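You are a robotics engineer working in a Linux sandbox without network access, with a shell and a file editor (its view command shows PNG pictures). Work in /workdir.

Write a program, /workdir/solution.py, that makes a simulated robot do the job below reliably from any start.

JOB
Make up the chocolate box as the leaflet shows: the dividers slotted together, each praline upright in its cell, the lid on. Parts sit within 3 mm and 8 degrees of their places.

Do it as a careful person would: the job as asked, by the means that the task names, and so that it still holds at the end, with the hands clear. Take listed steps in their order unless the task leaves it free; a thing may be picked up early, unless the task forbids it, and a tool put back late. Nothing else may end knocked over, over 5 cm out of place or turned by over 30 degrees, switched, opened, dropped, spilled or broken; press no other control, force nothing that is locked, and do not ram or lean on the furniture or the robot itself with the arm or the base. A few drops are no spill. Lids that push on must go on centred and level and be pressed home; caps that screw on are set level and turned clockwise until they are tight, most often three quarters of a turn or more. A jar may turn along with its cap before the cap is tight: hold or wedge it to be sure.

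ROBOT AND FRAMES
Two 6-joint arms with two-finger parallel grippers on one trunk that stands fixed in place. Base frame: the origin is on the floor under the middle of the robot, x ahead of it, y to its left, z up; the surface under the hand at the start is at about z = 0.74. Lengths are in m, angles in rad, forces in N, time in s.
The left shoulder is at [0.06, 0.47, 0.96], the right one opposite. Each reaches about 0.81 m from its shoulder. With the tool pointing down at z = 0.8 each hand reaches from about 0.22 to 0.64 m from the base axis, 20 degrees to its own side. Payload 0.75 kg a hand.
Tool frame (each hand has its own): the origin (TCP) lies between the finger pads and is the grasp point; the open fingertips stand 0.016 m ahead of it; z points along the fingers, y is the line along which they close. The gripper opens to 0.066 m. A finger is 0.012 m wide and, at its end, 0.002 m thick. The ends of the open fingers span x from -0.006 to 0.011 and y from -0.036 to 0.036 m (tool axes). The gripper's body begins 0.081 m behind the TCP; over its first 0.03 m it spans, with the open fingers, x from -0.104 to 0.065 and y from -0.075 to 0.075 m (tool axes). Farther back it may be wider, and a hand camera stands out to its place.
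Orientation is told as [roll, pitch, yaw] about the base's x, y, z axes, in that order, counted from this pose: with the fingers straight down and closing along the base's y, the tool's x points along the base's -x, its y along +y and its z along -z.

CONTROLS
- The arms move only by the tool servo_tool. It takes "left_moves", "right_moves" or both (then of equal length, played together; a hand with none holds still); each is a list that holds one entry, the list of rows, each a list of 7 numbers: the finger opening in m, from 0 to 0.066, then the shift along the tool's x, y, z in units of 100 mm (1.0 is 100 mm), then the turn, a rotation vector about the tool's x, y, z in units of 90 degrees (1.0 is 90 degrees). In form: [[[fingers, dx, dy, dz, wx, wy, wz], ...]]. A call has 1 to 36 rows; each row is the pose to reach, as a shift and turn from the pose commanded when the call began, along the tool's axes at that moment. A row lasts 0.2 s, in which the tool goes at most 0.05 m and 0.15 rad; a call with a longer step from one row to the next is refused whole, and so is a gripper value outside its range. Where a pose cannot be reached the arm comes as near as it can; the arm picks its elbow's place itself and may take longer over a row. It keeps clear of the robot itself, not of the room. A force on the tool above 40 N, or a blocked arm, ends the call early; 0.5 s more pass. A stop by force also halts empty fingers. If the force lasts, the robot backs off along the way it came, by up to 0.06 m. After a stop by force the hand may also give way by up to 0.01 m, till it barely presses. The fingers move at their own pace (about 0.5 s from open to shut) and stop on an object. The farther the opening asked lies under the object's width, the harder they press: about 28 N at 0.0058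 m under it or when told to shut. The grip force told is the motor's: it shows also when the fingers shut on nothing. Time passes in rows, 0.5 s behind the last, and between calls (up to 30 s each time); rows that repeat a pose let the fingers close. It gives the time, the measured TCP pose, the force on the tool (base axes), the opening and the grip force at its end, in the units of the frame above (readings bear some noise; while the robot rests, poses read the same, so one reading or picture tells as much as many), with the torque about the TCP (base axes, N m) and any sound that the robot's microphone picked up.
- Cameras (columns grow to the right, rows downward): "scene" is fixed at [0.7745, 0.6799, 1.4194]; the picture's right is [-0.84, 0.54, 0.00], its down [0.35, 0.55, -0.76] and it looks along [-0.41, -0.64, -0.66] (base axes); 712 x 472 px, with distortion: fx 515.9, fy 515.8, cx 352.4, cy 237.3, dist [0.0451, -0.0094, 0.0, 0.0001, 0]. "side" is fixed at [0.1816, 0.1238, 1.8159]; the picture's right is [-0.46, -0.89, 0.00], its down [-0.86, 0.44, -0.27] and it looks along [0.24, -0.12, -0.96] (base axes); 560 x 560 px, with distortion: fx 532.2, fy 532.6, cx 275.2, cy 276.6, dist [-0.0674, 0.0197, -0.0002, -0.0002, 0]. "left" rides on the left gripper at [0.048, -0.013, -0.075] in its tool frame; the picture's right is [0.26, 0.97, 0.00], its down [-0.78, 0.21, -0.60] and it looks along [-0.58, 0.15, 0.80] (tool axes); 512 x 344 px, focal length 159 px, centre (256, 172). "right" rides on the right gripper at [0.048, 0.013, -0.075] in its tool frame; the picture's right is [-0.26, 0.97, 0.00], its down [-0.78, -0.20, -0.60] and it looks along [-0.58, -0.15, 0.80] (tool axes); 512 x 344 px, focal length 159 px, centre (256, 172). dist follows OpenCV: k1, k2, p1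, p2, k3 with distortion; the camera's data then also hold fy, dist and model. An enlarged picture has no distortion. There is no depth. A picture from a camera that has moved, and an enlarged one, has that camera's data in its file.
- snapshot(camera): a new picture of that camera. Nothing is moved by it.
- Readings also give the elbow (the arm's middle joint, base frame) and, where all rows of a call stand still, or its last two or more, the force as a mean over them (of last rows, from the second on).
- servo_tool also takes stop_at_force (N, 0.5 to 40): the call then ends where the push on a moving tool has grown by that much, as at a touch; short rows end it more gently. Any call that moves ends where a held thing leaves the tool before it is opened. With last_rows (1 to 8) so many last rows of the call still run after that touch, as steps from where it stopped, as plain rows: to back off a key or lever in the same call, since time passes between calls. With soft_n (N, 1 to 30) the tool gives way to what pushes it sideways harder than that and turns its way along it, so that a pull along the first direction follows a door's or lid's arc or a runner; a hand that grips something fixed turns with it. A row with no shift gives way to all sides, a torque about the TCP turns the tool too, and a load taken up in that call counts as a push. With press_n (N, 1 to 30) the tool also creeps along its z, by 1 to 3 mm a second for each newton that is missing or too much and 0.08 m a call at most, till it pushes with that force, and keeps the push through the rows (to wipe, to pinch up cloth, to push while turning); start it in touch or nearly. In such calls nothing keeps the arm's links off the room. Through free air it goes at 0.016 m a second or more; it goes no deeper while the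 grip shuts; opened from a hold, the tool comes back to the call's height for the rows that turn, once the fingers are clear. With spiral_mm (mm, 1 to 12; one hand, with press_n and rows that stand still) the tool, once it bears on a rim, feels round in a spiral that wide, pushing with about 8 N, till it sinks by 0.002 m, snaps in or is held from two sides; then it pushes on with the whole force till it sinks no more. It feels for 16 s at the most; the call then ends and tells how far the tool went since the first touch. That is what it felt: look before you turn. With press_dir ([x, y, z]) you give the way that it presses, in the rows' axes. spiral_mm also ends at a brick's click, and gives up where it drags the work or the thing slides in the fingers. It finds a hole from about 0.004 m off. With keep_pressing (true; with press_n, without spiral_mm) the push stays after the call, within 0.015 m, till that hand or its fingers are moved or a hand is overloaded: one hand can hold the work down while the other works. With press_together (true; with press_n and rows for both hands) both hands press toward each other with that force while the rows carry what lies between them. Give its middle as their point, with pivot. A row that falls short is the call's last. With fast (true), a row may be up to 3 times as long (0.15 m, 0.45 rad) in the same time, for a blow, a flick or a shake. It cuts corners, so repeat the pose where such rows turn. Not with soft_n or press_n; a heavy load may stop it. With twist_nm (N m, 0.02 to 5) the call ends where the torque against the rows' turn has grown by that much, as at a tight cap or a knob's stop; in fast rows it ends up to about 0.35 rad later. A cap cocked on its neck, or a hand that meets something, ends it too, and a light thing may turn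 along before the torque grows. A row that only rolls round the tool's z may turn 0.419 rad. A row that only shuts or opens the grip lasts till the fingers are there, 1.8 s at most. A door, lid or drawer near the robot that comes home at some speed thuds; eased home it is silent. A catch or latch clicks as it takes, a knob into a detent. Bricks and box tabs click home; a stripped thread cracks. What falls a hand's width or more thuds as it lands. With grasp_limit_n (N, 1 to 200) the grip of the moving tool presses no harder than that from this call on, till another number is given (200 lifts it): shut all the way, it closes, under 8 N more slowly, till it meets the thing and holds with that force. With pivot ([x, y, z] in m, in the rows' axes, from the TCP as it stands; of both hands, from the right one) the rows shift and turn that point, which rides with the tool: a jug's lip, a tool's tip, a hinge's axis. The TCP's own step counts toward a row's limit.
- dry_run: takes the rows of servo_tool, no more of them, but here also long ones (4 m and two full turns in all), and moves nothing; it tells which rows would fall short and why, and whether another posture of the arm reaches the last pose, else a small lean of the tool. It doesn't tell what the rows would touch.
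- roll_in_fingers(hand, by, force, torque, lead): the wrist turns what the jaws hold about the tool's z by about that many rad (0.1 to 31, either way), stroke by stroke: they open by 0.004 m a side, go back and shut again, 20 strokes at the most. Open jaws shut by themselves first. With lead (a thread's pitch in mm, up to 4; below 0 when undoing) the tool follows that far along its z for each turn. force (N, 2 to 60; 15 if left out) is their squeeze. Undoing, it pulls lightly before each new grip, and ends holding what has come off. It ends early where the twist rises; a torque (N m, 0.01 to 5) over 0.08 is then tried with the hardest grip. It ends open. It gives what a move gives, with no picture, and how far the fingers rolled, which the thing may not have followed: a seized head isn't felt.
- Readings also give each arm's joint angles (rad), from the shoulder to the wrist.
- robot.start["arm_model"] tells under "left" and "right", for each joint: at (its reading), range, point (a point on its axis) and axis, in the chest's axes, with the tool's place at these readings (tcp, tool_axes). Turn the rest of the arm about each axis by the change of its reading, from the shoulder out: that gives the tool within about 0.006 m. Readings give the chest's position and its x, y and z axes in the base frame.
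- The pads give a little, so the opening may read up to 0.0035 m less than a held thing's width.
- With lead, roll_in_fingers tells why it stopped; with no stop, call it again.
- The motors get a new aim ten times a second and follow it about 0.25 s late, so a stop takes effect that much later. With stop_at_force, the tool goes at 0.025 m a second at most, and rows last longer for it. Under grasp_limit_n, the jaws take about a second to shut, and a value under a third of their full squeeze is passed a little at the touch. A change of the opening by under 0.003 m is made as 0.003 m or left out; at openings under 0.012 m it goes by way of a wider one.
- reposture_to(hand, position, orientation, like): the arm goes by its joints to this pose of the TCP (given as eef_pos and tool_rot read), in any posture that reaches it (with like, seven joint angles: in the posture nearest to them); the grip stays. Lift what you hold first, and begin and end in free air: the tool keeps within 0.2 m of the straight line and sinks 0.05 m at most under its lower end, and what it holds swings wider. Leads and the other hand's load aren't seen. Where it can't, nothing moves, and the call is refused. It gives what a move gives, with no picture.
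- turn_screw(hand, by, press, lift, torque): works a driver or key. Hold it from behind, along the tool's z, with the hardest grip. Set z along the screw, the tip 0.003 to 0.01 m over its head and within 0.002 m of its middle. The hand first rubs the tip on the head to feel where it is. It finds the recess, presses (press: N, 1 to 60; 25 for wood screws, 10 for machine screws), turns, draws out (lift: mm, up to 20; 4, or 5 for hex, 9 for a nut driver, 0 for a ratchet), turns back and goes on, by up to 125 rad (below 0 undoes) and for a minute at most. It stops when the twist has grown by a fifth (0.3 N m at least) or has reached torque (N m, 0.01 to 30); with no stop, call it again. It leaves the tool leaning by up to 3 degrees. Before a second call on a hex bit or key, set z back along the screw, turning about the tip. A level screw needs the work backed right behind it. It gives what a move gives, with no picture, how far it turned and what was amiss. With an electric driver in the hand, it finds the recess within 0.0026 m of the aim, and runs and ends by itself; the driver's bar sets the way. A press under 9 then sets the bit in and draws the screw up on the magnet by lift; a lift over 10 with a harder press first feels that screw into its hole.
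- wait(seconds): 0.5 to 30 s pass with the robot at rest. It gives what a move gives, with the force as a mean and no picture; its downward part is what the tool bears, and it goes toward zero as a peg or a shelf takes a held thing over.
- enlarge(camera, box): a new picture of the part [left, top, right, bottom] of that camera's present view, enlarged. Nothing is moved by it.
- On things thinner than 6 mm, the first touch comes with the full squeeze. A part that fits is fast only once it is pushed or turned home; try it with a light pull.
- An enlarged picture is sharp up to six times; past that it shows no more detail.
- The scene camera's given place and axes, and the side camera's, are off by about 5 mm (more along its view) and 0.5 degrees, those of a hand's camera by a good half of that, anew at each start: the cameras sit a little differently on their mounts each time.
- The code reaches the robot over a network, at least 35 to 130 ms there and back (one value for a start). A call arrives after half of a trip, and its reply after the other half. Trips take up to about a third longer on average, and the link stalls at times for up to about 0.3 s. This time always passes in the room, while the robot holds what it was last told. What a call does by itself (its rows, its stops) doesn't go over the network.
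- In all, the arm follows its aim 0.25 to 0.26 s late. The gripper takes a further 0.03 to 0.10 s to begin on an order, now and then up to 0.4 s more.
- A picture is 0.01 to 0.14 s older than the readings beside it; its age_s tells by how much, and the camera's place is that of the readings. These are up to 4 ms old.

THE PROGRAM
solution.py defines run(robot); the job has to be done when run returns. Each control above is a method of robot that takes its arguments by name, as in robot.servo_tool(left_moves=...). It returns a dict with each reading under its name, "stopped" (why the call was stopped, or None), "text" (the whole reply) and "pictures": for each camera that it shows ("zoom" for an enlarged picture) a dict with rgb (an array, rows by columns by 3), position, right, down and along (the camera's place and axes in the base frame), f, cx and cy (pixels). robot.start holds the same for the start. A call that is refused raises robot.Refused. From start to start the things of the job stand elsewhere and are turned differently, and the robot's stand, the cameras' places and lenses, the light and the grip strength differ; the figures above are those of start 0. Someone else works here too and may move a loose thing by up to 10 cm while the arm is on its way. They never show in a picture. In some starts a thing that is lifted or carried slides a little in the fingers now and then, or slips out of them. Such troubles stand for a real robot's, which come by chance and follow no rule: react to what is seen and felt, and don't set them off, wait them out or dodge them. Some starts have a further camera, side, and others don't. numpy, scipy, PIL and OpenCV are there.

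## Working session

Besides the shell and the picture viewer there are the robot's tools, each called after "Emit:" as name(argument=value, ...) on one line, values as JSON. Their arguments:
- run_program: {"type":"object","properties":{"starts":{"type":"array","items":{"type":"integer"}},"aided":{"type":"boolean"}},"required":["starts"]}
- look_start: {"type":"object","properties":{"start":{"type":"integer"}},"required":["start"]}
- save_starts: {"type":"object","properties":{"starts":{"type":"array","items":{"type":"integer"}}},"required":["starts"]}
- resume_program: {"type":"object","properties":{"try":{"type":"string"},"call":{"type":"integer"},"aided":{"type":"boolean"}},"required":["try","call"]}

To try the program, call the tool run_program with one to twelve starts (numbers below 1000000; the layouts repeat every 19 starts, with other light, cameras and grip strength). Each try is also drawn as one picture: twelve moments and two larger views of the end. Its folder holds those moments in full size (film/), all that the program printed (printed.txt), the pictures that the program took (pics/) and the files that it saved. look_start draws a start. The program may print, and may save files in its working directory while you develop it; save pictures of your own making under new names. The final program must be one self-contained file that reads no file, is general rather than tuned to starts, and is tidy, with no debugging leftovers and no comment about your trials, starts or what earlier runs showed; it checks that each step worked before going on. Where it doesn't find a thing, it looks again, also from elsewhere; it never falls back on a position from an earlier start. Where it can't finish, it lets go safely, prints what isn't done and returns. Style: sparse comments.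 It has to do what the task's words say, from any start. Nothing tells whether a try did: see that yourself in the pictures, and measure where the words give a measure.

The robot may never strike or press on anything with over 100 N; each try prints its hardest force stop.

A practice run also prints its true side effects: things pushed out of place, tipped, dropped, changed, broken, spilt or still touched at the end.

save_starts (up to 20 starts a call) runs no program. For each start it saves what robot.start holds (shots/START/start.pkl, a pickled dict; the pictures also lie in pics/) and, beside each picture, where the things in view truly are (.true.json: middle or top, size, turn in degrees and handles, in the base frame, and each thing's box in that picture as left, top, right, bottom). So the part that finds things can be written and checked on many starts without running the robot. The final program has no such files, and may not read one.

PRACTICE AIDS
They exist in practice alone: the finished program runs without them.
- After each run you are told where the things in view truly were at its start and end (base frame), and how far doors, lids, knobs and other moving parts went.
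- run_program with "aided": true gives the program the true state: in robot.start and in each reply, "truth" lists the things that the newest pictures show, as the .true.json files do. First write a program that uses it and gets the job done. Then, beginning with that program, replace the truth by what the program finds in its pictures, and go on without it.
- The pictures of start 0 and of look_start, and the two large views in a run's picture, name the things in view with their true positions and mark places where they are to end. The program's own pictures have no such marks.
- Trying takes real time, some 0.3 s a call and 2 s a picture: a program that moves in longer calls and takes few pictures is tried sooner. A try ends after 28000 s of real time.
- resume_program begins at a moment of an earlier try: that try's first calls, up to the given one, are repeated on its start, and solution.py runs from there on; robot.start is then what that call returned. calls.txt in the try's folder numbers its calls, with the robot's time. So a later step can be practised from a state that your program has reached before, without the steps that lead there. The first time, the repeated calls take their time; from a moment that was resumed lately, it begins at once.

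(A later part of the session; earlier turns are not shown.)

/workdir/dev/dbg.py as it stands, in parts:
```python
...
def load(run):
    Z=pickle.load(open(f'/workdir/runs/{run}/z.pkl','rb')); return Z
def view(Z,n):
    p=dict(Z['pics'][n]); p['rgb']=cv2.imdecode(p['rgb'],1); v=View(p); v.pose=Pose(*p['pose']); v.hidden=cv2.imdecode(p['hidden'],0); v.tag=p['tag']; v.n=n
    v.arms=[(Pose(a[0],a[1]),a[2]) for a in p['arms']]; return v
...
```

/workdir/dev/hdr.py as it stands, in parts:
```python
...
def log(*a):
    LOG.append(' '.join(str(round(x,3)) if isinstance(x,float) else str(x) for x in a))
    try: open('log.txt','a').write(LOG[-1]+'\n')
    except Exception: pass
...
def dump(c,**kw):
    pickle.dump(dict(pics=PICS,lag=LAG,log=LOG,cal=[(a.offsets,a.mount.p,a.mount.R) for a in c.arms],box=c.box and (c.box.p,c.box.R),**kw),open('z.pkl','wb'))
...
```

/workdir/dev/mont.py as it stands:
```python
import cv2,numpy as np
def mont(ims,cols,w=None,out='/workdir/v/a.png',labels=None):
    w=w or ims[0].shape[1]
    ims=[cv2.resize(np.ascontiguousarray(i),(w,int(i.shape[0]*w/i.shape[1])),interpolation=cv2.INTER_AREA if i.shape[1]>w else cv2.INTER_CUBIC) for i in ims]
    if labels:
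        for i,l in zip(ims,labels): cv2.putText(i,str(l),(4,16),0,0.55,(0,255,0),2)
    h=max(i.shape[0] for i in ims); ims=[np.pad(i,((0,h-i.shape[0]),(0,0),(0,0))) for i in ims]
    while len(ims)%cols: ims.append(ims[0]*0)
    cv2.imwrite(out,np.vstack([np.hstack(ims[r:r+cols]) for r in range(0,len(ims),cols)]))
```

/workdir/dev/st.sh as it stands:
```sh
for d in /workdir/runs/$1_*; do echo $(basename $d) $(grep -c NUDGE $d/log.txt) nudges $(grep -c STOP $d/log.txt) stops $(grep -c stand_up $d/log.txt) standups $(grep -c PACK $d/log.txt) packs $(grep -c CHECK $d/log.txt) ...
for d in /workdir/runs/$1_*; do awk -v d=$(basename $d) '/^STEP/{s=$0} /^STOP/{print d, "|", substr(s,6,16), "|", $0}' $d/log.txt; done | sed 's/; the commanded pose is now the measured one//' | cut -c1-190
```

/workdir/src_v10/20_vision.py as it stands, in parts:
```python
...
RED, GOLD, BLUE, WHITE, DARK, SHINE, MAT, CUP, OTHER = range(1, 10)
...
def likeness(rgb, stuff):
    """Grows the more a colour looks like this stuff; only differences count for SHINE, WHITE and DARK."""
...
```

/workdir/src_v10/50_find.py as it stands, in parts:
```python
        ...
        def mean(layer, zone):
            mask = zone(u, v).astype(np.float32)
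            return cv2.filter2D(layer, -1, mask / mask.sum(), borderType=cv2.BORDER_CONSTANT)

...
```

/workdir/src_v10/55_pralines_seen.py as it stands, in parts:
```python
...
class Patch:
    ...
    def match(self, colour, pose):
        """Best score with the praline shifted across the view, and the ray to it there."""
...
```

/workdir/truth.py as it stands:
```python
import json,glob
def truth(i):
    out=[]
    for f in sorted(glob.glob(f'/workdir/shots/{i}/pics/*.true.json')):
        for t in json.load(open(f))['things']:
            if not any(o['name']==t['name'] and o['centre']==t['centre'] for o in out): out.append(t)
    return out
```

```bash
cd /workdir; cp -r src src_v11; bash dev/st.sh 043; grep -v '^     trim' runs/043_start183/log.txt | awk '/STEP finding the pralines/{p=1} /STEP bringing/{p=0} /STEP the pralines/{p=1} p' | cut -c1-200 | grep -v watch
```

```text
043_start181 0 nudges 0 stops 4 standups 8 packs 5 checks 1 lid 1 carry 5 pinched 0 squared
043_start182 0 nudges 0 stops 1 standups 8 packs 6 checks 1 lid 1 carry 6 pinched 0 squared
043_start183 0 nudges 0 stops 0 standups 5 packs 4 checks 0 lid 1 carry 4 pinched 0 squared
043_start184 0 nudges 0 stops 1 standups 8 packs 4 checks 1 lid 1 carry 4 pinched 0 squared
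043_start185 1 nudges 1 stops 2 standups 8 packs 6 checks 1 lid 1 carry 6 pinched 0 squared
043_start186 0 nudges 0 stops 2 standups 11 packs 4 checks 1 lid 1 carry 4 pinched 0 squared
043_start187 1 nudges 0 stops 0 standups 8 packs 4 checks 1 lid 1 carry 4 pinched 0 squared
043_start188 1 nudges 0 stops 0 standups 8 packs 4 checks 1 lid 1 carry 4 pinched 0 squared
043_start189 1 nudges 3 stops 2 standups 11 packs 6 checks 1 lid 1 carry 6 pinched 0 squared
043_start190 1 nudges 0 stops 1 standups 8 packs 4 checks 1 lid 1 carry 4 pinched 0 squared
043_start192 0 nudges 1 stops 1 standups 9 packs 5 checks 1 lid 1 carry 5 pinched 0 squared
043_start193 0 nudges 0 stops 4 standups 8 packs 4 checks 1 lid 1 carry 4 pinched 0 squared
043_start185 | the pralines 510 | STOP right stopped in row 1 (right hand): the held thing left the tool [-1.9 -3.8  0.2] 760.4 <[291.6  73.2 782.8] [-148.5   85.9   18.1]>
043_start189 | the pralines 471 | STOP right stopped in row 1 (right hand): the held thing left the tool [ 5.1 11.1  0.2] 683.8 <[293.6 104.  814.3] [-98.  130.9  17.2]>
043_start189 | the pralines 471 | STOP right stopped in row 4 (right hand): the held thing left the tool [-2.6 -2.7  1.1] 1012.5 <[442.4   9.3 799.4] [-81.  139.8  14.7]>
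043_start189 | the pralines 471 | STOP right stopped in row 1 (right hand): the held thing left the tool [2.9 3.  0.2] 1035.4 <[443.9  11.6 779.6] [-80.5 139.3  14.8]>
043_start192 | the pralines 506 | STOP right stopped in row 3 (right hand): the held thing left the tool [ 7.7  3.  -0.4] 734.7 <[ 584.6 -277.7  797. ] [ 23.7 178.    0.8]>
STEP finding the pralines 108.3
examine [60, 61] [390. -90. 754.] 3 [390.36 -89.67 756.  ] 3 0.85 0.65
examine [62, 63] [504. -48. 754.] 3 [505.   -46.32 755.14] 4 0.8 0.6
examine [64, 65] [526. -92. 754.] 1 [527.04 -91.87 754.79] 3 0.86 0.58
examine [66, 67] [ 474. -286.  754.] 2 [ 473.86 -286.47  755.91] 6 0.86 0.59
examine [68, 69] [ 386. -166.  754.] 1 [ 384.78 -166.81  756.12] 3 0.75 0.73
examine [70, 71] [ 598. -150.  754.] 4 [ 580.96 -156.61  750.26] 54 -0.45 0.0
examine [72, 73] [ 398. -326.  754.] 4 [ 403.64 -330.65  746.77] 124 0.17 0.45
examine [74, 75] [ 542. -236.  754.] 4 [ 542.26 -238.2   754.65] 3 0.8 0.53
examine [76, 77] [692. -84. 754.] 4 [705.96 -68.98 721.6 ] 27 -0.26 0.0
examine [78, 79] [692. 316. 754.] 4 [677.42 309.38 743.73] 20 -0.31 0.0
examine [80, 81] [ 246. -584.  754.] 4 [ 237.4  -575.09  731.78] 11 -0.29 0.04
examine [82, 83] [246.  -2. 754.] 4 [237.15  -0.11 711.  ] 0 -0.24 0.0
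examine [85, 86] [ 404. -326.  754.] 4 [ 403.54 -329.87  747.48] 125 0.18 0.48
examine [87, 88] [ 664. -148.  754.] 2 [ 674.62 -148.77  746.4 ] 8 0.64 0.49
examine [89, 90] [686. -86. 754.] 4 [693.06 -73.86 752.02] 41 0.05 0.06
examine [91, 92] [428. -18. 754.] 4 [442.99  -3.71 708.54] 28 -0.26 0.0
examine [94, 95] [456.  34. 754.] 1 [465.45  46.58 764.74] 41 -0.06 0.02
examine [97, 98] [492. 190. 754.] 1 [485.37 172.59 758.68] 29 -0.06 0.07
examine [99, 100] [432.  64. 754.] 1 [439.9   83.95 762.25] 47 0.49 0.07
examine [117, 118] [694. 318. 754.] 4 [683.76 313.55 739.82] 11 -0.31 0.06
examine [119, 120] [ 246. -584.  754.] 4 [ 235.69 -572.7   728.92] 18 -0.27 0.0
examine [121, 122] [246.  -2. 754.] 4 [237.23   0.76 711.07] 15 -0.24 0.0
STEP the pralines 634.0
PACK 1 [-60.   20.   14.2] 4.3 [array([74., 25.]), array([105.,  25.])]
take 1 168 [-0.04  0.04 -1.08] 3 0.86 0.8
  gripped 23.9 [ 3.87 -0.   17.26] 6.3
  in hand 170 23.9 [ 3.87 -0.   17.26] [ 2.97  0.65 16.11] 1 0.75
  release 14.2 [-0.17 -0.37 14.5 ] [ 3.1  6.1 -2.3]
  opened 27.0 [-0.11 -0.95 14.41]
  LANDED 1 172 [-0.2  -0.95  0.09] 0.76 62 
PACK 2 [-20.   20.   14.2] 4.0 [array([59., 25.]), array([90., 25.])]
take 2 173 [-0.9   0.1  -0.35] 2 0.92 0.81
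  gripped 24.9 [ 2.05  0.   16.21] 2.3
  in hand 175 24.9 [ 2.05  0.   16.21] [ 1.68  0.89 17.34] 1 0.77
  release 12.8 [-0.45  0.28 14.18] [-5.  -9.4 -2. ]
  opened 27.9 [-1.15  0.36 14.87]
  LANDED 2 177 [-0.86  0.42  0.11] 0.83 76 
PACK 3 [20.  20.  14.2] 3.9 [array([74., 25.]), array([90., 25.])]
take 3 178 [-1.39 -0.45  1.37] 3 0.84 0.77
  gripped 23.8 [ 2.34  0.   16.78] 3.9
  in hand 180 23.8 [ 2.34  0.   16.78] [ 3.4   0.7  16.73] 1 0.89
  release 12.1 [ 0.34  0.1  11.8 ] [ 0.  -0.2 -2.1]
  opened 26.7 [ 0.48  0.15 12.  ]
  LANDED 3 182 [0.58 1.   0.06] 0.4 42 
PACK 4 [60.  20.  14.2] 4.3 [array([59., 25.]), array([75., 25.])]
take 4 183 [-1.34  0.22  0.76] 1 0.75 0.79
  gripped 24.9 [ 3.08  0.   16.43] 4.1
  in hand 185 24.9 [ 3.08  0.   16.43] [ 2.34  0.64 15.81] 0 0.82
  release 14.1 [ 0.02 -0.33 14.57] [ 6.4 10.7 -2.3]
  opened 27.9 [-0.95 -1.02 14.36]
  LANDED 4 187 [-0.81 -0.53  0.17] 0.61 46 
PACK 3 [-60.  -20.   14.2] 3.4 [array([74., 15.]), array([-240.,   15.])]
take 3 188 [-0.55 -0.7   0.51] 1 0.79 0.7
  gripped 24.4 [ 3.12  0.   16.97] 4.4
  in hand 190 24.4 [ 3.12  0.   16.97] [ 2.44  0.89 17.23] 1 0.75
  release 11.8 [ 0.61 -0.37 12.14] [ -5.9 -13.    2.7]
  opened 27.3 [ 0.79 -0.52 12.24]
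  LANDED 3 192 [ 0.96 -1.02 -0.02] 0.41 45 
examine [194, 195] [ 402. -328.  754.] 4 [ 403.58 -329.95  747.49] 125 0.19 0.52
examine [196, 197] [ 664. -150.  754.] 2 [ 674.25 -148.69  747.89] 1 0.69 0.71
examine [198, 199] [686. -88. 754.] 4 [691.65 -75.1  752.54] 38 0.01 0.07
examine [200, 201] [526. -96. 754.] 1 [527.71 -91.52 754.68] 4 0.79 0.4
examine [202, 203] [430.   8. 754.] 1 [415.62   9.68 755.85] 46 -0.05 0.12
examine [204, 205] [370. 138. 754.] 1 [353.08 124.99 757.53] 8 -0.0 0.1
examine [206, 207] [436. -14. 754.] 4 [450.02   2.43 742.21] 34 0.39 0.0
examine [226, 227] [420. 310. 754.] 4 [427.05 313.68 721.28] 14 -0.32 0.04
examine [228, 229] [556. 402. 754.] 4 [554.97 404.22 716.6 ] 0 -0.25 0.0
examine [230, 231] [486. 318. 754.] 4 [485.68 324.33 717.32] 14 -0.25 0.04
examine [232, 233] [420. 332. 754.] 4 [424.17 334.94 716.56] 11 -0.28 0.05
examine [234, 235] [488. 340. 754.] 4 [486.47 345.66 717.97] 0 -0.25 0.0
examine [236, 237] [490. 438. 754.] 4 [489.05 439.45 716.96] 0 -0.18 0.0
examine [238, 239] [490. 460. 754.] 4 [486.03 453.26 735.83] 16 -0.21 0.03
examine [240, 241] [258.  66. 754.] 4 [253.1   70.8  720.42] 2 0.03 0.03
examine [242, 243] [692. 316. 754.] 4 [676.59 308.77 743.86] 16 -0.3 0.0
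examine [244, 245] [554. 334. 754.] 4 [553.81 338.47 718.47] 11 -0.27 0.0
Traceback (most recent call last):
  File "solution.py", line 2275, in run
    persist(left_to_do[0][1])
    ~~~~~~~^^^^^^^^^^^^^^^^^^
  File "solution.py", line 2263, in persist
    return step()
  File "solution.py", line 2234, in pralines
    sweets.pack(colour, place)
    ~~~~~~~~~~~^^^^^^^^^^^^^^^
  File "solution.py", line 1906, in pack
    self.fetch(colour, place)
    ~~~~~~~~~~^^^^^^^^^^^^^^^
  File "solution.py", line 1919, in fetch
    raise Trouble("a praline is not found")
<run_path>.Trouble: a praline is not found
```

```bash
cd /workdir; cat src/55_pralines_seen.py; cd dev; python3 see.py 043_start183 72,73,85,86,194,195,70,71,87,88,196,197 6 300; cat see.py
```

```text
def along_axis(p, axis):
    """A pose with this z axis."""
    spin = np.cross(UP, axis) if axis[2] > -0.9999 else np.array([1.0, 0, 0])
    return Pose(p, turn(spin / (norm(spin) + 1e-9) * np.arccos(np.clip(axis[2], -1, 1))))


def directions(count):
    z, angle = np.linspace(1, -1, count), np.arange(count) * 2.39996
    return np.c_[np.sqrt(1 - z * z) * np.cos(angle), np.sqrt(1 - z * z) * np.sin(angle), z]


class Patch:
    """The part of a view around a point, seen straight on, rated for cup and for each dome."""

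    SIDE, GRAIN = 84, 0.7 * MM

    def __init__(self, view, point):
        self.eye, distance = view.pose.p, norm(point - view.pose.p)
        self.pose = along_axis(self.eye, (point - self.eye) / distance)
        self.f = distance / self.GRAIN
        u = (np.arange(2 * self.SIDE) - self.SIDE + 0.5) / 2 / self.f
        pixels = view.project(self.pose @ (np.dstack([*np.meshgrid(u, u), np.ones((len(u), len(u)))]) * distance))
        rgb, shown = view.colours(pixels), view.shows(pixels)
        pale = likeness(rgb, WHITE)
        outskirts = shown & (np.hypot(*np.meshgrid(u, u)) * distance > 0.02)
        ground = np.percentile(pale[outskirts], 70) if shown.mean() > 0.5 else 9
        maps = {stuff: likeness(rgb, stuff) for stuff in (CUP, RED, GOLD, BLUE)}
        coloured = np.maximum.reduce(list(maps.values()))
        maps[WHITE] = 0.35 * (1 - coloured) + 0.65 * ramp(pale - ground, 0.1, 0.3) * (1 - coloured)
        for stuff in (RED, GOLD, BLUE):
            maps[stuff] = np.maximum(maps[stuff], 0.5 * ramp(rgb.max(-1), 215, 245) * ramp(pale - ground, 0.1, 0.3))
        shrink = partial(cv2.resize, dsize=(self.SIDE, self.SIDE), interpolation=cv2.INTER_AREA)
        self.maps = {stuff: shrink(((2 * like - 1) * shown).astype(np.float32)) for stuff, like in maps.items()}

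    def masks(self, colour, pose):
        """Where the cup and the dome would show."""
        cup, dome = masks = np.zeros((2, self.SIDE, self.SIDE), np.uint8)
        for mask, part in zip(masks, PRALINE[colour]):
            q = self.pose.inv @ (pose @ part.corners)
            pixels = q[:, :2] / q[:, 2:] * self.f + (self.SIDE - 1) / 2
            cv2.fillConvexPoly(mask, cv2.convexHull(np.round(pixels * 8).astype(np.int32)), 1, cv2.LINE_8, 3)
        if (self.eye - pose.p) @ pose.R[:, 2] > 0:
            return cup > dome, dome > 0
        return cup > 0, dome > cup

    def score(self, colour, pose):
        cup, dome = self.masks(colour, pose)
        return (self.maps[CUP][cup].sum() + self.maps[colour][dome].sum()) * (self.GRAIN / (12.3 * MM)) ** 2 / np.pi

    def match(self, colour, pose):
        """Best score with the praline shifted across the view, and the ray to it there."""
        edge = self.SIDE // 2 - 24
        scores = sum(cv2.matchTemplate(self.maps[stuff], mask[edge:-edge, edge:-edge].astype(np.float32), cv2.TM_CCORR)
                     for stuff, mask in zip((CUP, colour), self.masks(colour, pose)))
        _, best, _, at = cv2.minMaxLoc(scores)
        return best, self.pose.R @ np.r_[(np.array(at) - edge) / self.f, 1]


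def nearest_point(eyes, rays, guess):
    """Where the rays meet, leaning on the guess's height."""
    rows = [np.eye(3) - np.outer(ray, ray) / (ray @ ray) for ray in rays]
    prior = np.diag([1e-6, 1e-6, 0.02])
    return np.linalg.solve(sum(rows) + prior, sum(row @ eye for row, eye in zip(rows, eyes)) + prior @ guess)


class Praline:
    """Colour and pose of the praline near a point; real tells whether there is one."""

    def __init__(self, views, point, colours=tuple(DOMES), axes=directions(120), height=5 * MM, others=()):
        patches, found = [Patch(view, point) for view in views], []
        for colour in colours:
            for axis in axes:
                scores, rays = zip(*[patch.match(colour, along_axis(point, axis)) for patch in patches])
                found.append((sum(scores), colour, axis, rays))
        found.sort(key=lambda each: -each[0])
        self.quality, sigma = -9, (height, height, height, 0.2, 0.2, 1e-3)
        for _, colour, axis, rays in found[:4]:
            guess = along_axis(nearest_point([patch.eye for patch in patches], rays, point), axis)
            fit = Fit(views, PRALINE[colour], guess, [CUP, colour], sigma, (2.5, 1.5, 1), 2 * MM, others)
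            quality = np.mean([patch.score(colour, fit.pose) for patch in patches])
            if quality > self.quality:
                self.quality, self.colour, self.pose, self.fit = quality, colour, fit.pose, fit
        self.real = self.quality > 0.45 and self.fit.share > 0.25 or self.fit.share > 0.65


from dbg import *
a=sys.argv; ns=[n for s in a[2].split(',') for n in (range(int(s.split('-')[0]),int(s.split('-')[1])+1) if '-' in s else [int(s)])]
show(a[1],ns,int(a[3]) if len(a)>3 else 4,int(a[4]) if len(a)>4 else 480,2 if len(a)>4 and int(a[4])>600 else 1,raw=len(a)>5)
```

View /workdir/v/a.png

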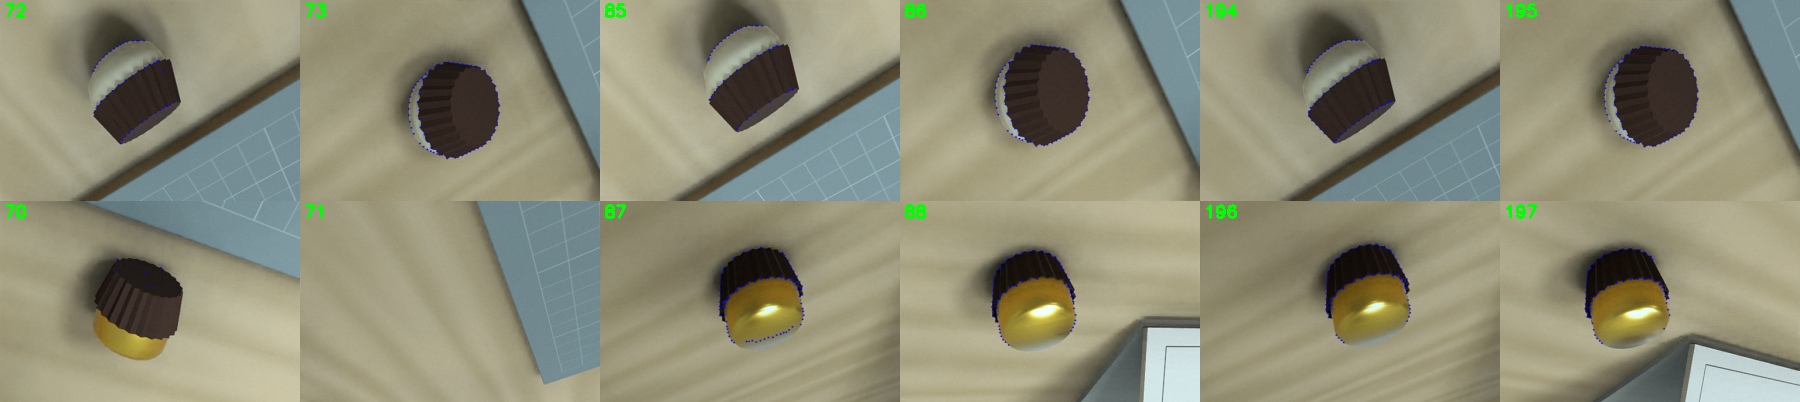

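```bash
cd /workdir; cat src/20_vision.py; cat dev/dbg.py; sed -n 1,200p src/50_find.py | grep -n "def praline_candidates" -A32
```

```text
# ---------------------------------------------------------------- pictures and model fitting

RED, GOLD, BLUE, WHITE, DARK, SHINE, MAT, CUP, OTHER = range(1, 10)


def ramp(x, low, high):
    return np.clip((x - low) / (high - low), 0, 1)


def likeness(rgb, stuff):
    """Grows the more a colour looks like this stuff; only differences count for SHINE, WHITE and DARK."""
    log = np.log(rgb + 12.0)
    red, yellow = log[..., 0] - log[..., 1], log[..., 1] - log[..., 2]
    if stuff == RED:
        return ramp(red, 0.35, 0.8)
    if stuff == GOLD:
        return ramp(yellow, 0.3, 0.6) * ramp(red, 0.85, 0.6)
    if stuff == SHINE:
        return likeness(rgb, GOLD) + 1.5 * log[..., 1]
    if stuff == BLUE:
        return ramp(yellow, -0.15, -0.45)
    if stuff == MAT:
        return ramp(red + 0.5 * yellow, 0.14, 0.02) * ramp(rgb.max(-1), 45, 70)
    if stuff == CUP:
        brown = np.maximum(ramp(red - 0.8 * yellow, 0.02, 0.14), ramp(rgb.max(-1), 32, 20))
        return brown * ramp(red, 0.85, 0.6) * ramp(yellow, -0.2, -0.08) * ramp(rgb.max(-1), 125, 95)
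    if stuff == WHITE:
        return 1.5 * log.min(-1)
    return -1.2 * log.max(-1)


class View:
    def __init__(self, picture):
        self.rgb = picture["rgb"].astype(np.float32)
        axes = np.array([picture["right"], picture["down"], picture["along"]]).T
        self.pose = Pose(picture["position"], Rotation.from_matrix(axes).as_matrix())
        self.f = picture["f"]
        self.centre = np.array([picture["cx"], picture["cy"]]) - 0.5
        self.dist = picture.get("dist", (0, 0))
        self.size = np.array(self.rgb.shape[1::-1])
        self.hidden = np.zeros(self.rgb.shape[:2], np.uint8)

    def depth(self, points):
        return (np.asarray(points) - self.pose.p) @ self.pose.R[:, 2]

    def project(self, points):
        q = self.pose.inv @ points
        x = q[..., :2] / np.maximum(q[..., 2:], 2 * MM)
        if self.dist[0]:
            r = np.minimum((x * x).sum(-1, keepdims=True), 1.5)
            x = x * (1 + self.dist[0] * r + self.dist[1] * r * r)
        return x * self.f + self.centre

    def rays(self, pixels):
        x = (np.asarray(pixels) - self.centre) / self.f
        return np.concatenate([x, np.ones_like(x[..., :1])], -1) @ self.pose.R.T

    def colours(self, pixels):
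        u = np.asarray(pixels, np.float32)
        return cv2.remap(self.rgb, u[..., 0], u[..., 1], cv2.INTER_LINEAR, borderMode=cv2.BORDER_REPLICATE)

    def shows(self, pixels, margin=2):
        inside = (pixels >= margin).all(-1) & (pixels <= self.size - 1 - margin).all(-1)
        u = np.clip(np.round(pixels), 0, self.size - 1).astype(int)
        return inside & (self.hidden[u[..., 1], u[..., 0]] == 0)

    def paint(self, mask, points, value=1):
        outline = cv2.convexHull(np.round(np.clip(self.project(points), -2e4, 2e4) * 8).astype(np.int32))
        cv2.fillConvexPoly(mask, outline, value, cv2.LINE_8, 3)


class Part:
    """A convex solid of one stuff, from its corners in mm."""

    def __init__(self, corners, stuff):
        hull = ConvexHull(np.array(corners, float) * MM)
        self.stuff, self.corners = stuff, hull.points[hull.vertices]
        _, first, face = np.unique(hull.equations.round(6) + 0.0, axis=0, return_index=True, return_inverse=True)
        face = face.ravel()
        self.planes = hull.equations[first]
        edges = [(np.delete(hull.simplices[i], k), face[i], face[j])
                 for i, row in enumerate(hull.neighbors) for k, j in enumerate(row) if face[i] < face[j]]
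        self.edges = hull.points[np.array([e[0] for e in edges])]
        self.sides = np.array([e[1:] for e in edges])

    def outline(self, eye, step):
        """Points on the edges that bound the solid as seen from eye, and their directions."""
        front = self.planes[:, :3] @ eye + self.planes[:, 3] > 0
        edges = self.edges[front[self.sides[:, 0]] != front[self.sides[:, 1]]]
        along = edges[:, 1] - edges[:, 0]
        length = np.linalg.norm(along, axis=1)
        count = np.maximum(np.where(length > 1.5 * MM, 2, 1), np.round(length / step)).astype(int)
        which = np.repeat(np.arange(len(edges)), count)
        share = (np.arange(len(which)) - (np.cumsum(count) - count)[which] + 0.5) / count[which]
        return edges[which, 0] + along[which] * share[:, None], (along / length[:, None])[which]

    def hit(self, eye, rays):
        speed = rays @ self.planes[:, :3].T
        t = -(self.planes[:, :3] @ eye + self.planes[:, 3]) / np.where(speed == 0, 1e-12, speed)
        enter, leave = np.where(speed < 0, t, -np.inf).max(1), np.where(speed < 0, np.inf, t).min(1)
        return np.where((enter < leave) & (enter > 0), enter, np.inf)


def cast(bodies, eye, rays):
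    depth, stuff = np.full(len(rays), np.inf), np.zeros(len(rays), int)
    for shape, pose in bodies:
        local_eye, local_rays = pose.inv @ eye, rays @ pose.R
        for part in shape:
            t = part.hit(local_eye, local_rays)
            stuff[t < depth] = part.stuff
            depth = np.minimum(depth, t)
    return depth, stuff


def contour(view, shape, pose, stuff, step, others=()):
    """Visible border of a stuff: model points, pixels, outward normals, depths."""
    found = [part.outline(pose.inv @ view.pose.p, step) for part in shape if stuff != SHINE or part.stuff == SHINE]
    points, along = np.vstack([f[0] for f in found]), np.vstack([f[1] for f in found])
    pixels, depth = view.project(pose @ points), view.depth(pose @ points)
    tangent = view.project(pose @ (points + along * 1e-4)) - pixels
    length = np.linalg.norm(tangent, axis=1)
    keep = (depth > 0.02) & (length * depth > 0.1e-4 * view.f) & view.shows(pixels, 3)
    points, pixels, depth = points[keep], pixels[keep], depth[keep]
    normal = tangent[keep][:, ::-1] * [-1, 1] / length[keep, None]
    aside = normal * (3e-5 * view.f / depth)[:, None]
    bodies = [(shape, pose), *others]
    (t0, s0), (t1, s1) = (cast(bodies, view.pose.p, view.rays(pixels + k * aside)) for k in (-1, 1))
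    if stuff == GOLD:
        s0, s1 = np.where(s0 == SHINE, GOLD, s0), np.where(s1 == SHINE, GOLD, s1)
    keep = ((s0 == stuff) != (s1 == stuff)) & (np.minimum(t0, t1) > depth - 1.2 * MM)
    normal = np.where((s0 == stuff)[:, None], normal, -normal)
    return points[keep], pixels[keep], normal[keep], depth[keep]


def find_edges(view, pixels, normal, stuff, reach):
    """Where, along each normal and within reach pixels, the stuff ends."""
    m = 4
    x = np.arange(-2 * int(reach + 4), 2 * int(reach + 4) + 1) * 0.5
    line = pixels[:, None] + x[None, :, None] * normal[:, None]
    tangent = (normal[:, ::-1] * [-1, 1])[:, None]
    rgb = sum(view.colours(line + k * tangent) for k in (-1, 0, 1)) / 3
    like = likeness(rgb, stuff)

    def at(values, k):
        return values[:, m + 1 + k:len(x) - m - 1 + k]

    drop = np.minimum(np.maximum(at(like, -m), at(like, -2)) - at(like, m), 1)
    slope = np.linalg.norm(at(rgb, 1) - at(rgb, -1), axis=-1)
    score = np.where(drop > 0.3, drop * np.sqrt(slope), 0) * np.exp(-0.5 * (at(x[None], 0) / reach) ** 2)
    best = score.argmax(1) + m + 1
    window = rgb[np.arange(len(rgb))[:, None], best[:, None] + np.arange(-m - 1, m + 2)]
    rise = (window * (window[:, -2] - window[:, 1])[:, None]).sum(-1)
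    rise = rise[:, 2:] - rise[:, :-2]
    rise = np.maximum(rise - 0.35 * rise.max(1, keepdims=True), 0)
    offset = x[best] + (rise * np.arange(-m, m + 1) * 0.5).sum(1) / (rise.sum(1) + 1e-6)
    edge = pixels + offset[:, None] * normal
    return edge, (score.max(1) > 0.8) & view.shows(edge + 2 * normal) & view.shows(edge - 2 * normal)


class Fit:
    """Pose of a shape that best explains its borders in the views.

    sigma: how far (m, rad, in the shape's axes) it may lie from the guess; reach: search widths in mm."""

    def __init__(self, views, shape, guess, stuffs, sigma, reach=(4, 2, 1), step=2 * MM, others=()):
        self.views, self.pose, self.share, self.count, self.info = views, guess, 0.0, 0, np.zeros((6, 6))
        stiff = 1 / np.array(sigma) ** 2
        for width in reach:
            self.marks, expected = [], 0
            for view in views:
                for stuff in stuffs:
                    points, pixels, normal, depth = contour(view, shape, self.pose, stuff, step, others)
                    if len(points):
                        wide = max(2.0, width * MM * view.f / np.median(depth))
                        edge, ok = find_edges(view, pixels, normal, stuff, wide)
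                        self.marks.append((view, points[ok], edge[ok], normal[ok]))
                        expected += len(points)
            if sum(len(mark[1]) for mark in self.marks) < 8:
                return
            for k in range(7):
                slopes, miss, noise = self.misses()
                scale = np.maximum(1.5 * noise, 0.6 * width * MM * 0.7 ** k)
                weight = 0.25 / (noise * (1 + (miss / scale) ** 2)) ** 2
                self.info = slopes.T @ (slopes * weight[:, None])
                pull = slopes.T @ (weight * miss) + stiff * (self.pose.inv @ guess).vector
                self.pose = self.pose @ moved(np.linalg.solve(self.info + np.diag(stiff), pull))
        self.count = int((np.abs(miss) < 3 * noise).sum())
        self.share = self.count / expected

    @staticmethod
    def best(views, shape, guesses, *args, **options):
        fits = [Fit(views, shape, guess, *args, **options) for guess in guesses]
        return max(fits, key=lambda fit: fit.count * fit.share ** 2)

    def misses(self):
        slopes, miss, noise = [], [], []
        for view, points, edge, normal in self.marks:
            q = view.pose.inv @ (self.pose @ points)
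            pixel = q[:, 2] / view.f
            out = np.c_[normal, -(normal * q[:, :2]).sum(1) / q[:, 2]] @ view.pose.R.T @ self.pose.R
            slopes.append(np.c_[out, np.cross(points, out)])
            miss.append(((edge - view.project(self.pose @ points)) * normal).sum(1) * pixel)
            noise.append(np.hypot(0.3 * pixel, 0.12 * MM))
        return np.vstack(slopes), np.concatenate(miss), np.concatenate(noise)


import sys,glob,pickle,time,json
sys.path[:0]=['/workdir','/workdir/dev']
GM=[];LAG=[];TRIM=[];PICS=[]
def log(*a): print(*a)
for _f in sorted(glob.glob('/workdir/src/*.py')): exec(compile(open(_f).read(),_f,'exec'))
from mont import mont
from truth import truth
np.set_printoptions(suppress=True,linewidth=200,precision=2)
Pose.__repr__=lambda s:'<%s %s>'%((s.p*1e3).round(1),np.degrees(turn_of(s.R)).round(1))
def draw(view,items=(),fits=(),k=2,hidden=True):
    im=view.rgb.astype(np.uint8)[...,::-1].copy()
    if hidden: im[view.hidden>0,0]=np.minimum(im[view.hidden>0,0].astype(int)+60,255)
    im=cv2.resize(im,None,fx=k,fy=k,interpolation=cv2.INTER_CUBIC)
    pt=lambda a:tuple(np.round(((a+.5)*k-.5)*16).astype(int))
    for f in fits:
        for v,P,e,n in getattr(f,'marks',[]):
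            if v is view:
                for a in e: cv2.circle(im,pt(a),20,(255,0,0),-1,cv2.LINE_AA,4)
    for shape,pose in items:
        for st in set(p.stuff for p in shape):
            for a in contour(view,shape,pose,st,0.0012,[i for i in items if i[1] is not pose])[1]: cv2.circle(im,pt(a),10,(0,255,0),-1,cv2.LINE_AA,4)
    return im
def start(i): return pickle.load(open(f'/workdir/shots/{i}/start.pkl','rb'))
def load(run):
    Z=pickle.load(open(f'/workdir/runs/{run}/z.pkl','rb')); return Z
def view(Z,n):
    p=dict(Z['pics'][n]); p['rgb']=cv2.imdecode(p['rgb'],1); v=View(p); v.pose=Pose(*p['pose']); v.hidden=cv2.imdecode(p['hidden'],0); v.tag=p['tag']; v.n=n
    v.arms=[(Pose(a[0],a[1]),a[2]) for a in p['arms']]; return v
def views(Z,tag): return [view(Z,n) for n,p in enumerate(Z['pics']) if p['tag'][0]==tag]

def keep(*a): pass
def shown(Z,n,k=1):
    v=view(Z,n); im=draw(v,k=k,hidden=False); pt=lambda a:tuple(np.round(((a+.5)*k-.5)*16).astype(int))
    for d in Z['pics'][n].get('drawn',[]):
        v.pose=Pose(*d['pose'])
        for name,p,R in d['items']:
            if name:
                S=globals()[name[0]]
                for st in set(q.stuff for q in S):
                    for a in contour(v,S,Pose(p,R),st,0.002)[1]: cv2.circle(im,pt(a),10,(0,255,0),-1,cv2.LINE_AA,4)
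        for e in d['marks']:
            for a in e: cv2.circle(im,pt(a),14,(255,0,0),-1,cv2.LINE_AA,4)
    return im
def show(run,ns,cols=4,w=None,k=1,raw=False):
    Z=load(run); mont([draw(view(Z,n),k=k,hidden=False) if raw else shown(Z,n,k) for n in ns],cols,w=w,labels=ns)
113:def praline_candidates(views, clear):
114-    odd = overhead(views, TABLE + 0.018, oddness)[0]
115-
116-    def score(mean):
117-        disc, ring = mean(odd, lambda u, v: np.hypot(u, v) < 12), mean(odd, lambda u, v: np.abs(np.hypot(u, v) - 21) < 2)
118-        return (disc - 1.5 * ring) * clear
119-
120-    return [pose.p for value, pose in matches(score, TABLE + 0.014, 14, 0.022, [0]) if value > 0.3]
121-
122-
123-def ground_marks(views):
124-    """Where the mats lie, and what the leaflet covers: it is lighter and less yellow than the wood around it."""
125-    grey, green, blue = overhead(views, BOARD, MAT, lambda rgb: rgb[..., 1], lambda rgb: rgb[..., 2])
126-    wood = ((grey < 0.1) & (green > 30) & (GRID[..., 0] > 0.35)).astype(np.float32)
127-    blur = partial(cv2.GaussianBlur, ksize=(0, 0), sigmaX=35)
128-    green, blue = (light * blur(wood) / (blur(wood * light) + 1e-6) for light in (green, blue))
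129-    paper = cv2.morphologyEx(((green > 1.08) & (blue > 1.1 * green)).astype(np.uint8), cv2.MORPH_OPEN, np.ones((3, 3)))
130-    _, labels, sizes, _ = cv2.connectedComponentsWithStats(paper * (GRID[..., 0] > 0.56))
131-    leaflet = (labels > 0) & (sizes[labels, cv2.CC_STAT_WIDTH] * CELL > 0.15) & np.isin(labels, labels[GRID[..., 0] > 0.68])
132-    mats = cv2.morphologyEx((grey > 0.5).astype(np.uint8), cv2.MORPH_OPEN, np.ones((7, 7))) > 0
133-    return mats, np.maximum.accumulate(leaflet)
134-
135-
136-def table_front(views):
137-    """How far each place lies behind the table's front edge."""
138-    colours = np.log(np.dstack(overhead(views, TABLE, *[lambda rgb, k=k: rgb[..., k] for k in range(3)])) + 12)
139-    jump = np.linalg.norm(colours[3:] - colours[:-3], axis=-1)
140-    columns = np.flatnonzero(np.abs(GRID[0, :, 1]) < 0.6)
141-    slopes, rows = np.arange(-4, 5) * 0.01, np.arange(10, 100)
142-    shifts = np.round(slopes[:, None] * GRID[0, columns, 1] / CELL).astype(int)
143-    score = np.percentile(jump[np.maximum(rows[:, None, None] + shifts, 0), columns], 35, axis=-1)
144-    last = np.flatnonzero(score.max(1) > 0.3 * score.max())[-1]
145-    score[:max(last - 3, 0)] = 0
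```

```bash
cd /workdir/dev; cat > t_cup.py <<'E'
from dbg import *
Z=load('043_start183')
for n,pts in ((72,[(130,105),(150,110),(160,125),(230,40)]),(73,[(170,110),(135,110),(150,80),(60,60)]),(70,[(150,75),(150,105),(60,60)])):
    v=view(Z,n); k=v.size[0]/300
    for x,y in pts:
        c=v.rgb[int(y*k)-3:int(y*k)+4,int(x*k)-3:int(x*k)+4].mean((0,1)); l=np.log(c+12); print(n,c.round(),'red',round(l[0]-l[1],3),'yel',round(l[1]-l[2],3),'brown',round(l[0]-l[1]-.8*(l[1]-l[2]),3),likeness(c,CUP))
E
python3 t_cup.py; ls /workdir/runs | sed 's/_start.*//' | uniq -c | tail -20; ls /workdir/runs/043_start183; cat hdr.py
```

```text
72 [46. 35. 30.] red 0.206 yel 0.117 brown 0.113 0.77565503
72 [47. 37. 31.] red 0.196 yel 0.118 brown 0.102 0.68066907
72 [151. 150. 130.] red 0.008 yel 0.13 brown -0.096 0.0
72 [170. 166. 140.] red 0.019 yel 0.157 brown -0.106 0.0
73 [56. 45. 38.] red 0.19 yel 0.117 brown 0.097 0.6401267
73 [37. 28. 22.] red 0.204 yel 0.147 brown 0.087 0.554389
73 [36. 29. 24.] red 0.176 yel 0.119 brown 0.081 0.51083034
73 [152. 147. 119.] red 0.028 yel 0.194 brown -0.127 0.0
70 [30. 25. 24.] red 0.138 yel 0.03 brown 0.114 0.7844769
70 [60. 47. 40.] red 0.2 yel 0.122 brown 0.102 0.6843089
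70 [162. 158. 131.] red 0.02 yel 0.173 brown -0.118 0.0
     12 024
     12 025
      6 026
     12 027
      8 028
      3 029
      8 030
      6 031
      6 032
      8 033
      8 034
     12 035
      6 036
     12 037
      1 038
      6 039
     12 040
     12 041
      3 042
     12 043
calls.txt
film
film.png
log.txt
pics
printed.txt
solution.py
z.pkl
import pickle,time
np.set_printoptions(suppress=True,linewidth=200,precision=2)
GM=[];LAG=[];TRIM=[];PICS=[];LOG=[]
Pose.__repr__=lambda s:'<%s %s>'%((s.p*1e3).round(1),np.degrees(turn_of(s.R)).round(1))
def log(*a):
    LOG.append(' '.join(str(round(x,3)) if isinstance(x,float) else str(x) for x in a))
    try: open('log.txt','a').write(LOG[-1]+'\n')
    except Exception: pass
def _name(s):
    s=list(s)
    return [k for k,v in globals().items() if k.isupper() and (isinstance(v,list) or hasattr(v,'parts')) and k not in('PICS','LOG') and len(list(v))>1 and list(v)[0] is s[0]][:1]
def keep(view,items=(),fits=()):
    PICS[view.n].setdefault('drawn',[]).append(dict(pose=(view.pose.p,view.pose.R),items=[(_name(s),p.p,p.R) for s,p in items],marks=[e for f in fits for v,P,e,n in getattr(f,'marks',[]) if v is view]))
def dump(c,**kw):
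    pickle.dump(dict(pics=PICS,lag=LAG,log=LOG,cal=[(a.offsets,a.mount.p,a.mount.R) for a in c.arms],box=c.box and (c.box.p,c.box.R),**kw),open('z.pkl','wb'))
def _truth(table):
    try: return table.robot.snapshot(camera='scene').get('truth') if 'truth' in table.robot.start else None
    except Exception: return None
def true_miss(table,colour,place):
    T=_truth(table)
    if not T: return ''
    b=[t for t in T if t['name']=='chocolate box']
    if not b: return 'nobox'
    B=turned_like(flat(*b[0]['centre'][:2],TABLE,b[0]['yaw']*DEG),table.box); B=flat(*B.p,B.yaw+np.clip(wrap(table.box.yaw-B.yaw),-.4*DEG,.4*DEG))
    P=[(B.inv@np.array(t['centre'])-place.p,t['tilt']) for t in T if 'praline' in t['name']]
    p=min(P,key=lambda p:norm(p[0][:2]),default=None)
    S=[round(wrap(t['yaw']-b[0]['yaw']-90,180)) for t in T if 'short' in t['name'] and norm(np.array(t['centre'])-b[0]['centre'])<.06]
    return 'TRUE',p and ((p[0][:2]*1e3).round(1).tolist(),p[1]),S
def true_lid(table):
    return [(t['centre'],t['yaw'],t['tilt']) for t in _truth(table) or [] if t['name'] in('chocolate box','chocolate box lid')]
```

```bash
cd /workdir/dev; cat > mk_ex.py <<'E'
from dbg import *
import re,os
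out=[]
for d in sorted(glob.glob('/workdir/runs/0[34][0-9]_start*')):
    r=os.path.basename(d)
    if int(r[:3])<33 or not os.path.exists(d+'/z.pkl') or not os.path.exists(d+'/log.txt'): continue
    Z=load(r)
    for l in open(d+'/log.txt'):
        m=re.match(r'examine \[([\d, ]+)\] \[(.*?)\] (\d) \[(.*?)\] (\d+) (\S+) (\S+)',l)
        if m:
            ns=[int(x) for x in m[1].split(',')]
            out.append(dict(run=r,ns=ns,point=np.array(m[2].split(),float)*1e-3,colour=int(m[3]),p=np.array(m[4].split(),float)*1e-3,tilt=int(m[5]),q=float(m[6]),share=float(m[7]),pics={n:Z['pics'][n] for n in ns}))
pickle.dump(out,open('/workdir/dev/ex.pkl','wb')); print(len(out))
import collections
for e in out:
    if .0<e['q']<.6 and e['share']>.15 : print(e['run'],e['ns'],e['colour'],e['p']*1e3,e['tilt'],e['q'],e['share'])
E
python3 mk_ex.py; ls -la ex.pkl; grep -n "def zoom" -A28 ../src/60_cell.py; grep -n "def look" -A22 ../src/60_cell.py
```

```text
906
033_start115 [139, 140] 3 [ 448.77 -127.24  752.8 ] 1 0.56 0.71
033_start117 [66, 67] 3 [330.34 -61.09 757.37] 1 0.57 0.68
033_start117 [70, 71] 3 [467.63 -21.09 749.66] 178 0.56 0.47
033_start117 [159, 160] 4 [ 492.99 -501.3   752.89] 74 0.52 0.85
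033_start119 [151, 152] 4 [ 394.58 -202.56  759.85] 74 0.57 0.71
034_start117 [66, 67] 3 [330.57 -61.22 757.92] 3 0.55 0.61
034_start117 [70, 71] 3 [468.13 -21.86 750.12] 179 0.55 0.59
034_start117 [72, 73] 4 [ 396.38 -108.22  756.51] 6 0.56 0.46
034_start117 [153, 154] 4 [ 494.23 -497.44  752.91] 74 0.51 0.8
034_start121 [162, 163] 3 [ 483.15 -376.    750.8 ] 1 0.59 0.77
035_start126 [72, 73] 4 [ 402.24 -329.26  750.22] 130 0.52 0.75
036_start117 [161, 162] 4 [416.22 179.16 754.27] 75 0.44 0.8
036_start117 [164, 165] 4 [407.33 179.72 752.07] 0 0.57 0.72
036_start117 [168, 169] 4 [405.87 177.83 752.28] 2 0.54 0.8
036_start132 [172, 173] 3 [431.84 236.09 752.16] 11 0.5 0.39
037_start136 [151, 152] 4 [ 379.86 -172.72  759.31] 76 0.59 0.82
037_start143 [68, 69] 4 [ 439.27 -366.2   742.14] 10 0.14 0.21
040_start157 [154, 155] 4 [ 389.41 -221.08  758.5 ] 74 0.54 0.71
043_start183 [72, 73] 4 [ 403.64 -330.65  746.77] 124 0.17 0.45
043_start183 [85, 86] 4 [ 403.54 -329.87  747.48] 125 0.18 0.48
043_start183 [194, 195] 4 [ 403.58 -329.95  747.49] 125 0.19 0.52
043_start186 [74, 75] 4 [569.24 -62.68 757.84] 2 0.59 0.63
043_start187 [72, 73] 4 [ 304.06 -102.75  758.38] 1 0.58 0.8
043_start193 [149, 150] 4 [ 380.18 -169.57  759.29] 76 0.58 0.88
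-rw-r--r-- 1 agent agent 393686242 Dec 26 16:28 ex.pkl
57:    def zoom(self, arm, points, margin=8 * MM):
58-        lens = arm.lens
59-        lens.pose = arm.camera
60-        depth = np.maximum(lens.depth(points), 0.04)[:, None]
61-        pixels, spare = lens.project(points), margin * lens.f / depth
62-        low, high = np.clip((pixels - spare).min(0), 0, lens.size), np.clip((pixels + spare).max(0), 0, lens.size)
63-        half = lens.size / 2 * np.clip(((high - low) / lens.size).max(), 1 / 6, 1)
64-        middle = np.clip((low + high) / 2, half, lens.size - half)
65-        box = [int(round(v)) for v in (*(middle - half), *(middle + half))]
66-        return self.view_of(self.robot.enlarge(camera=arm.side, box=box)["pictures"]["zoom"], arm)
67-
68-    def viewpoint(self, arm, target, distance, side=0.0, slant=0.0, roll=0.0, ahead=0.15):
69-        """A pose from which the hand's camera sees the target; more slanted and farther off as the reach demands."""
70-        for far in distance * np.array([1, 1.25, 1.55, 1.9]):
71-            spot, poses = arm.mount.p + far * np.array([-np.sin(ahead), 0, np.cos(ahead)]), []
72-            for lean in np.arange(0, 1.2, 0.05):
73-                R = about_z(arm.bearing(target) + side) @ turn([0, -lean, 0]) @ pointing_down(roll)
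74-                pose = Pose(target - R @ spot, R)
75-                if len(poses) <= round(slant / 0.05) and lowest(pose) > TABLE + 0.065 and arm.can(pose, 0.57):
76-                    poses.append(pose)
77-            if poses:
78-                return poses[-1]
79-        return None
80-
81-    def travel(self, arm, goal, **options):
82-        """Up, across and down, clear of everything on the table."""
83-        reach = 0.015 if min(lowest(goal), lowest(arm.pose)) < TABLE + 0.055 else 0.1
84-        if norm((goal.p - arm.pose.p)[:2]) < reach and norm(turn_of(goal.R @ arm.pose.R.T)) < 0.15:
85-            return arm.line(goal, **options)
51:    def look(self, arm):
52-        return self.view_of(self.robot.snapshot(camera=arm.side)["pictures"][arm.side], arm)
53-
54:    def look_fixed(self):
55-        return [self.view_of(self.robot.snapshot(camera=name)["pictures"][name]) for name in self.fixed_cameras]
56-
57-    def zoom(self, arm, points, margin=8 * MM):
58-        lens = arm.lens
59-        lens.pose = arm.camera
60-        depth = np.maximum(lens.depth(points), 0.04)[:, None]
61-        pixels, spare = lens.project(points), margin * lens.f / depth
62-        low, high = np.clip((pixels - spare).min(0), 0, lens.size), np.clip((pixels + spare).max(0), 0, lens.size)
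63-        half = lens.size / 2 * np.clip(((high - low) / lens.size).max(), 1 / 6, 1)
64-        middle = np.clip((low + high) / 2, half, lens.size - half)
65-        box = [int(round(v)) for v in (*(middle - half), *(middle + half))]
66-        return self.view_of(self.robot.enlarge(camera=arm.side, box=box)["pictures"]["zoom"], arm)
67-
68-    def viewpoint(self, arm, target, distance, side=0.0, slant=0.0, roll=0.0, ahead=0.15):
69-        """A pose from which the hand's camera sees the target; more slanted and farther off as the reach demands."""
70-        for far in distance * np.array([1, 1.25, 1.55, 1.9]):
71-            spot, poses = arm.mount.p + far * np.array([-np.sin(ahead), 0, np.cos(ahead)]), []
72-            for lean in np.arange(0, 1.2, 0.05):
73-                R = about_z(arm.bearing(target) + side) @ turn([0, -lean, 0]) @ pointing_down(roll)
74-                pose = Pose(target - R @ spot, R)
75-                if len(poses) <= round(slant / 0.05) and lowest(pose) > TABLE + 0.065 and arm.can(pose, 0.57):
76-                    poses.append(pose)
```

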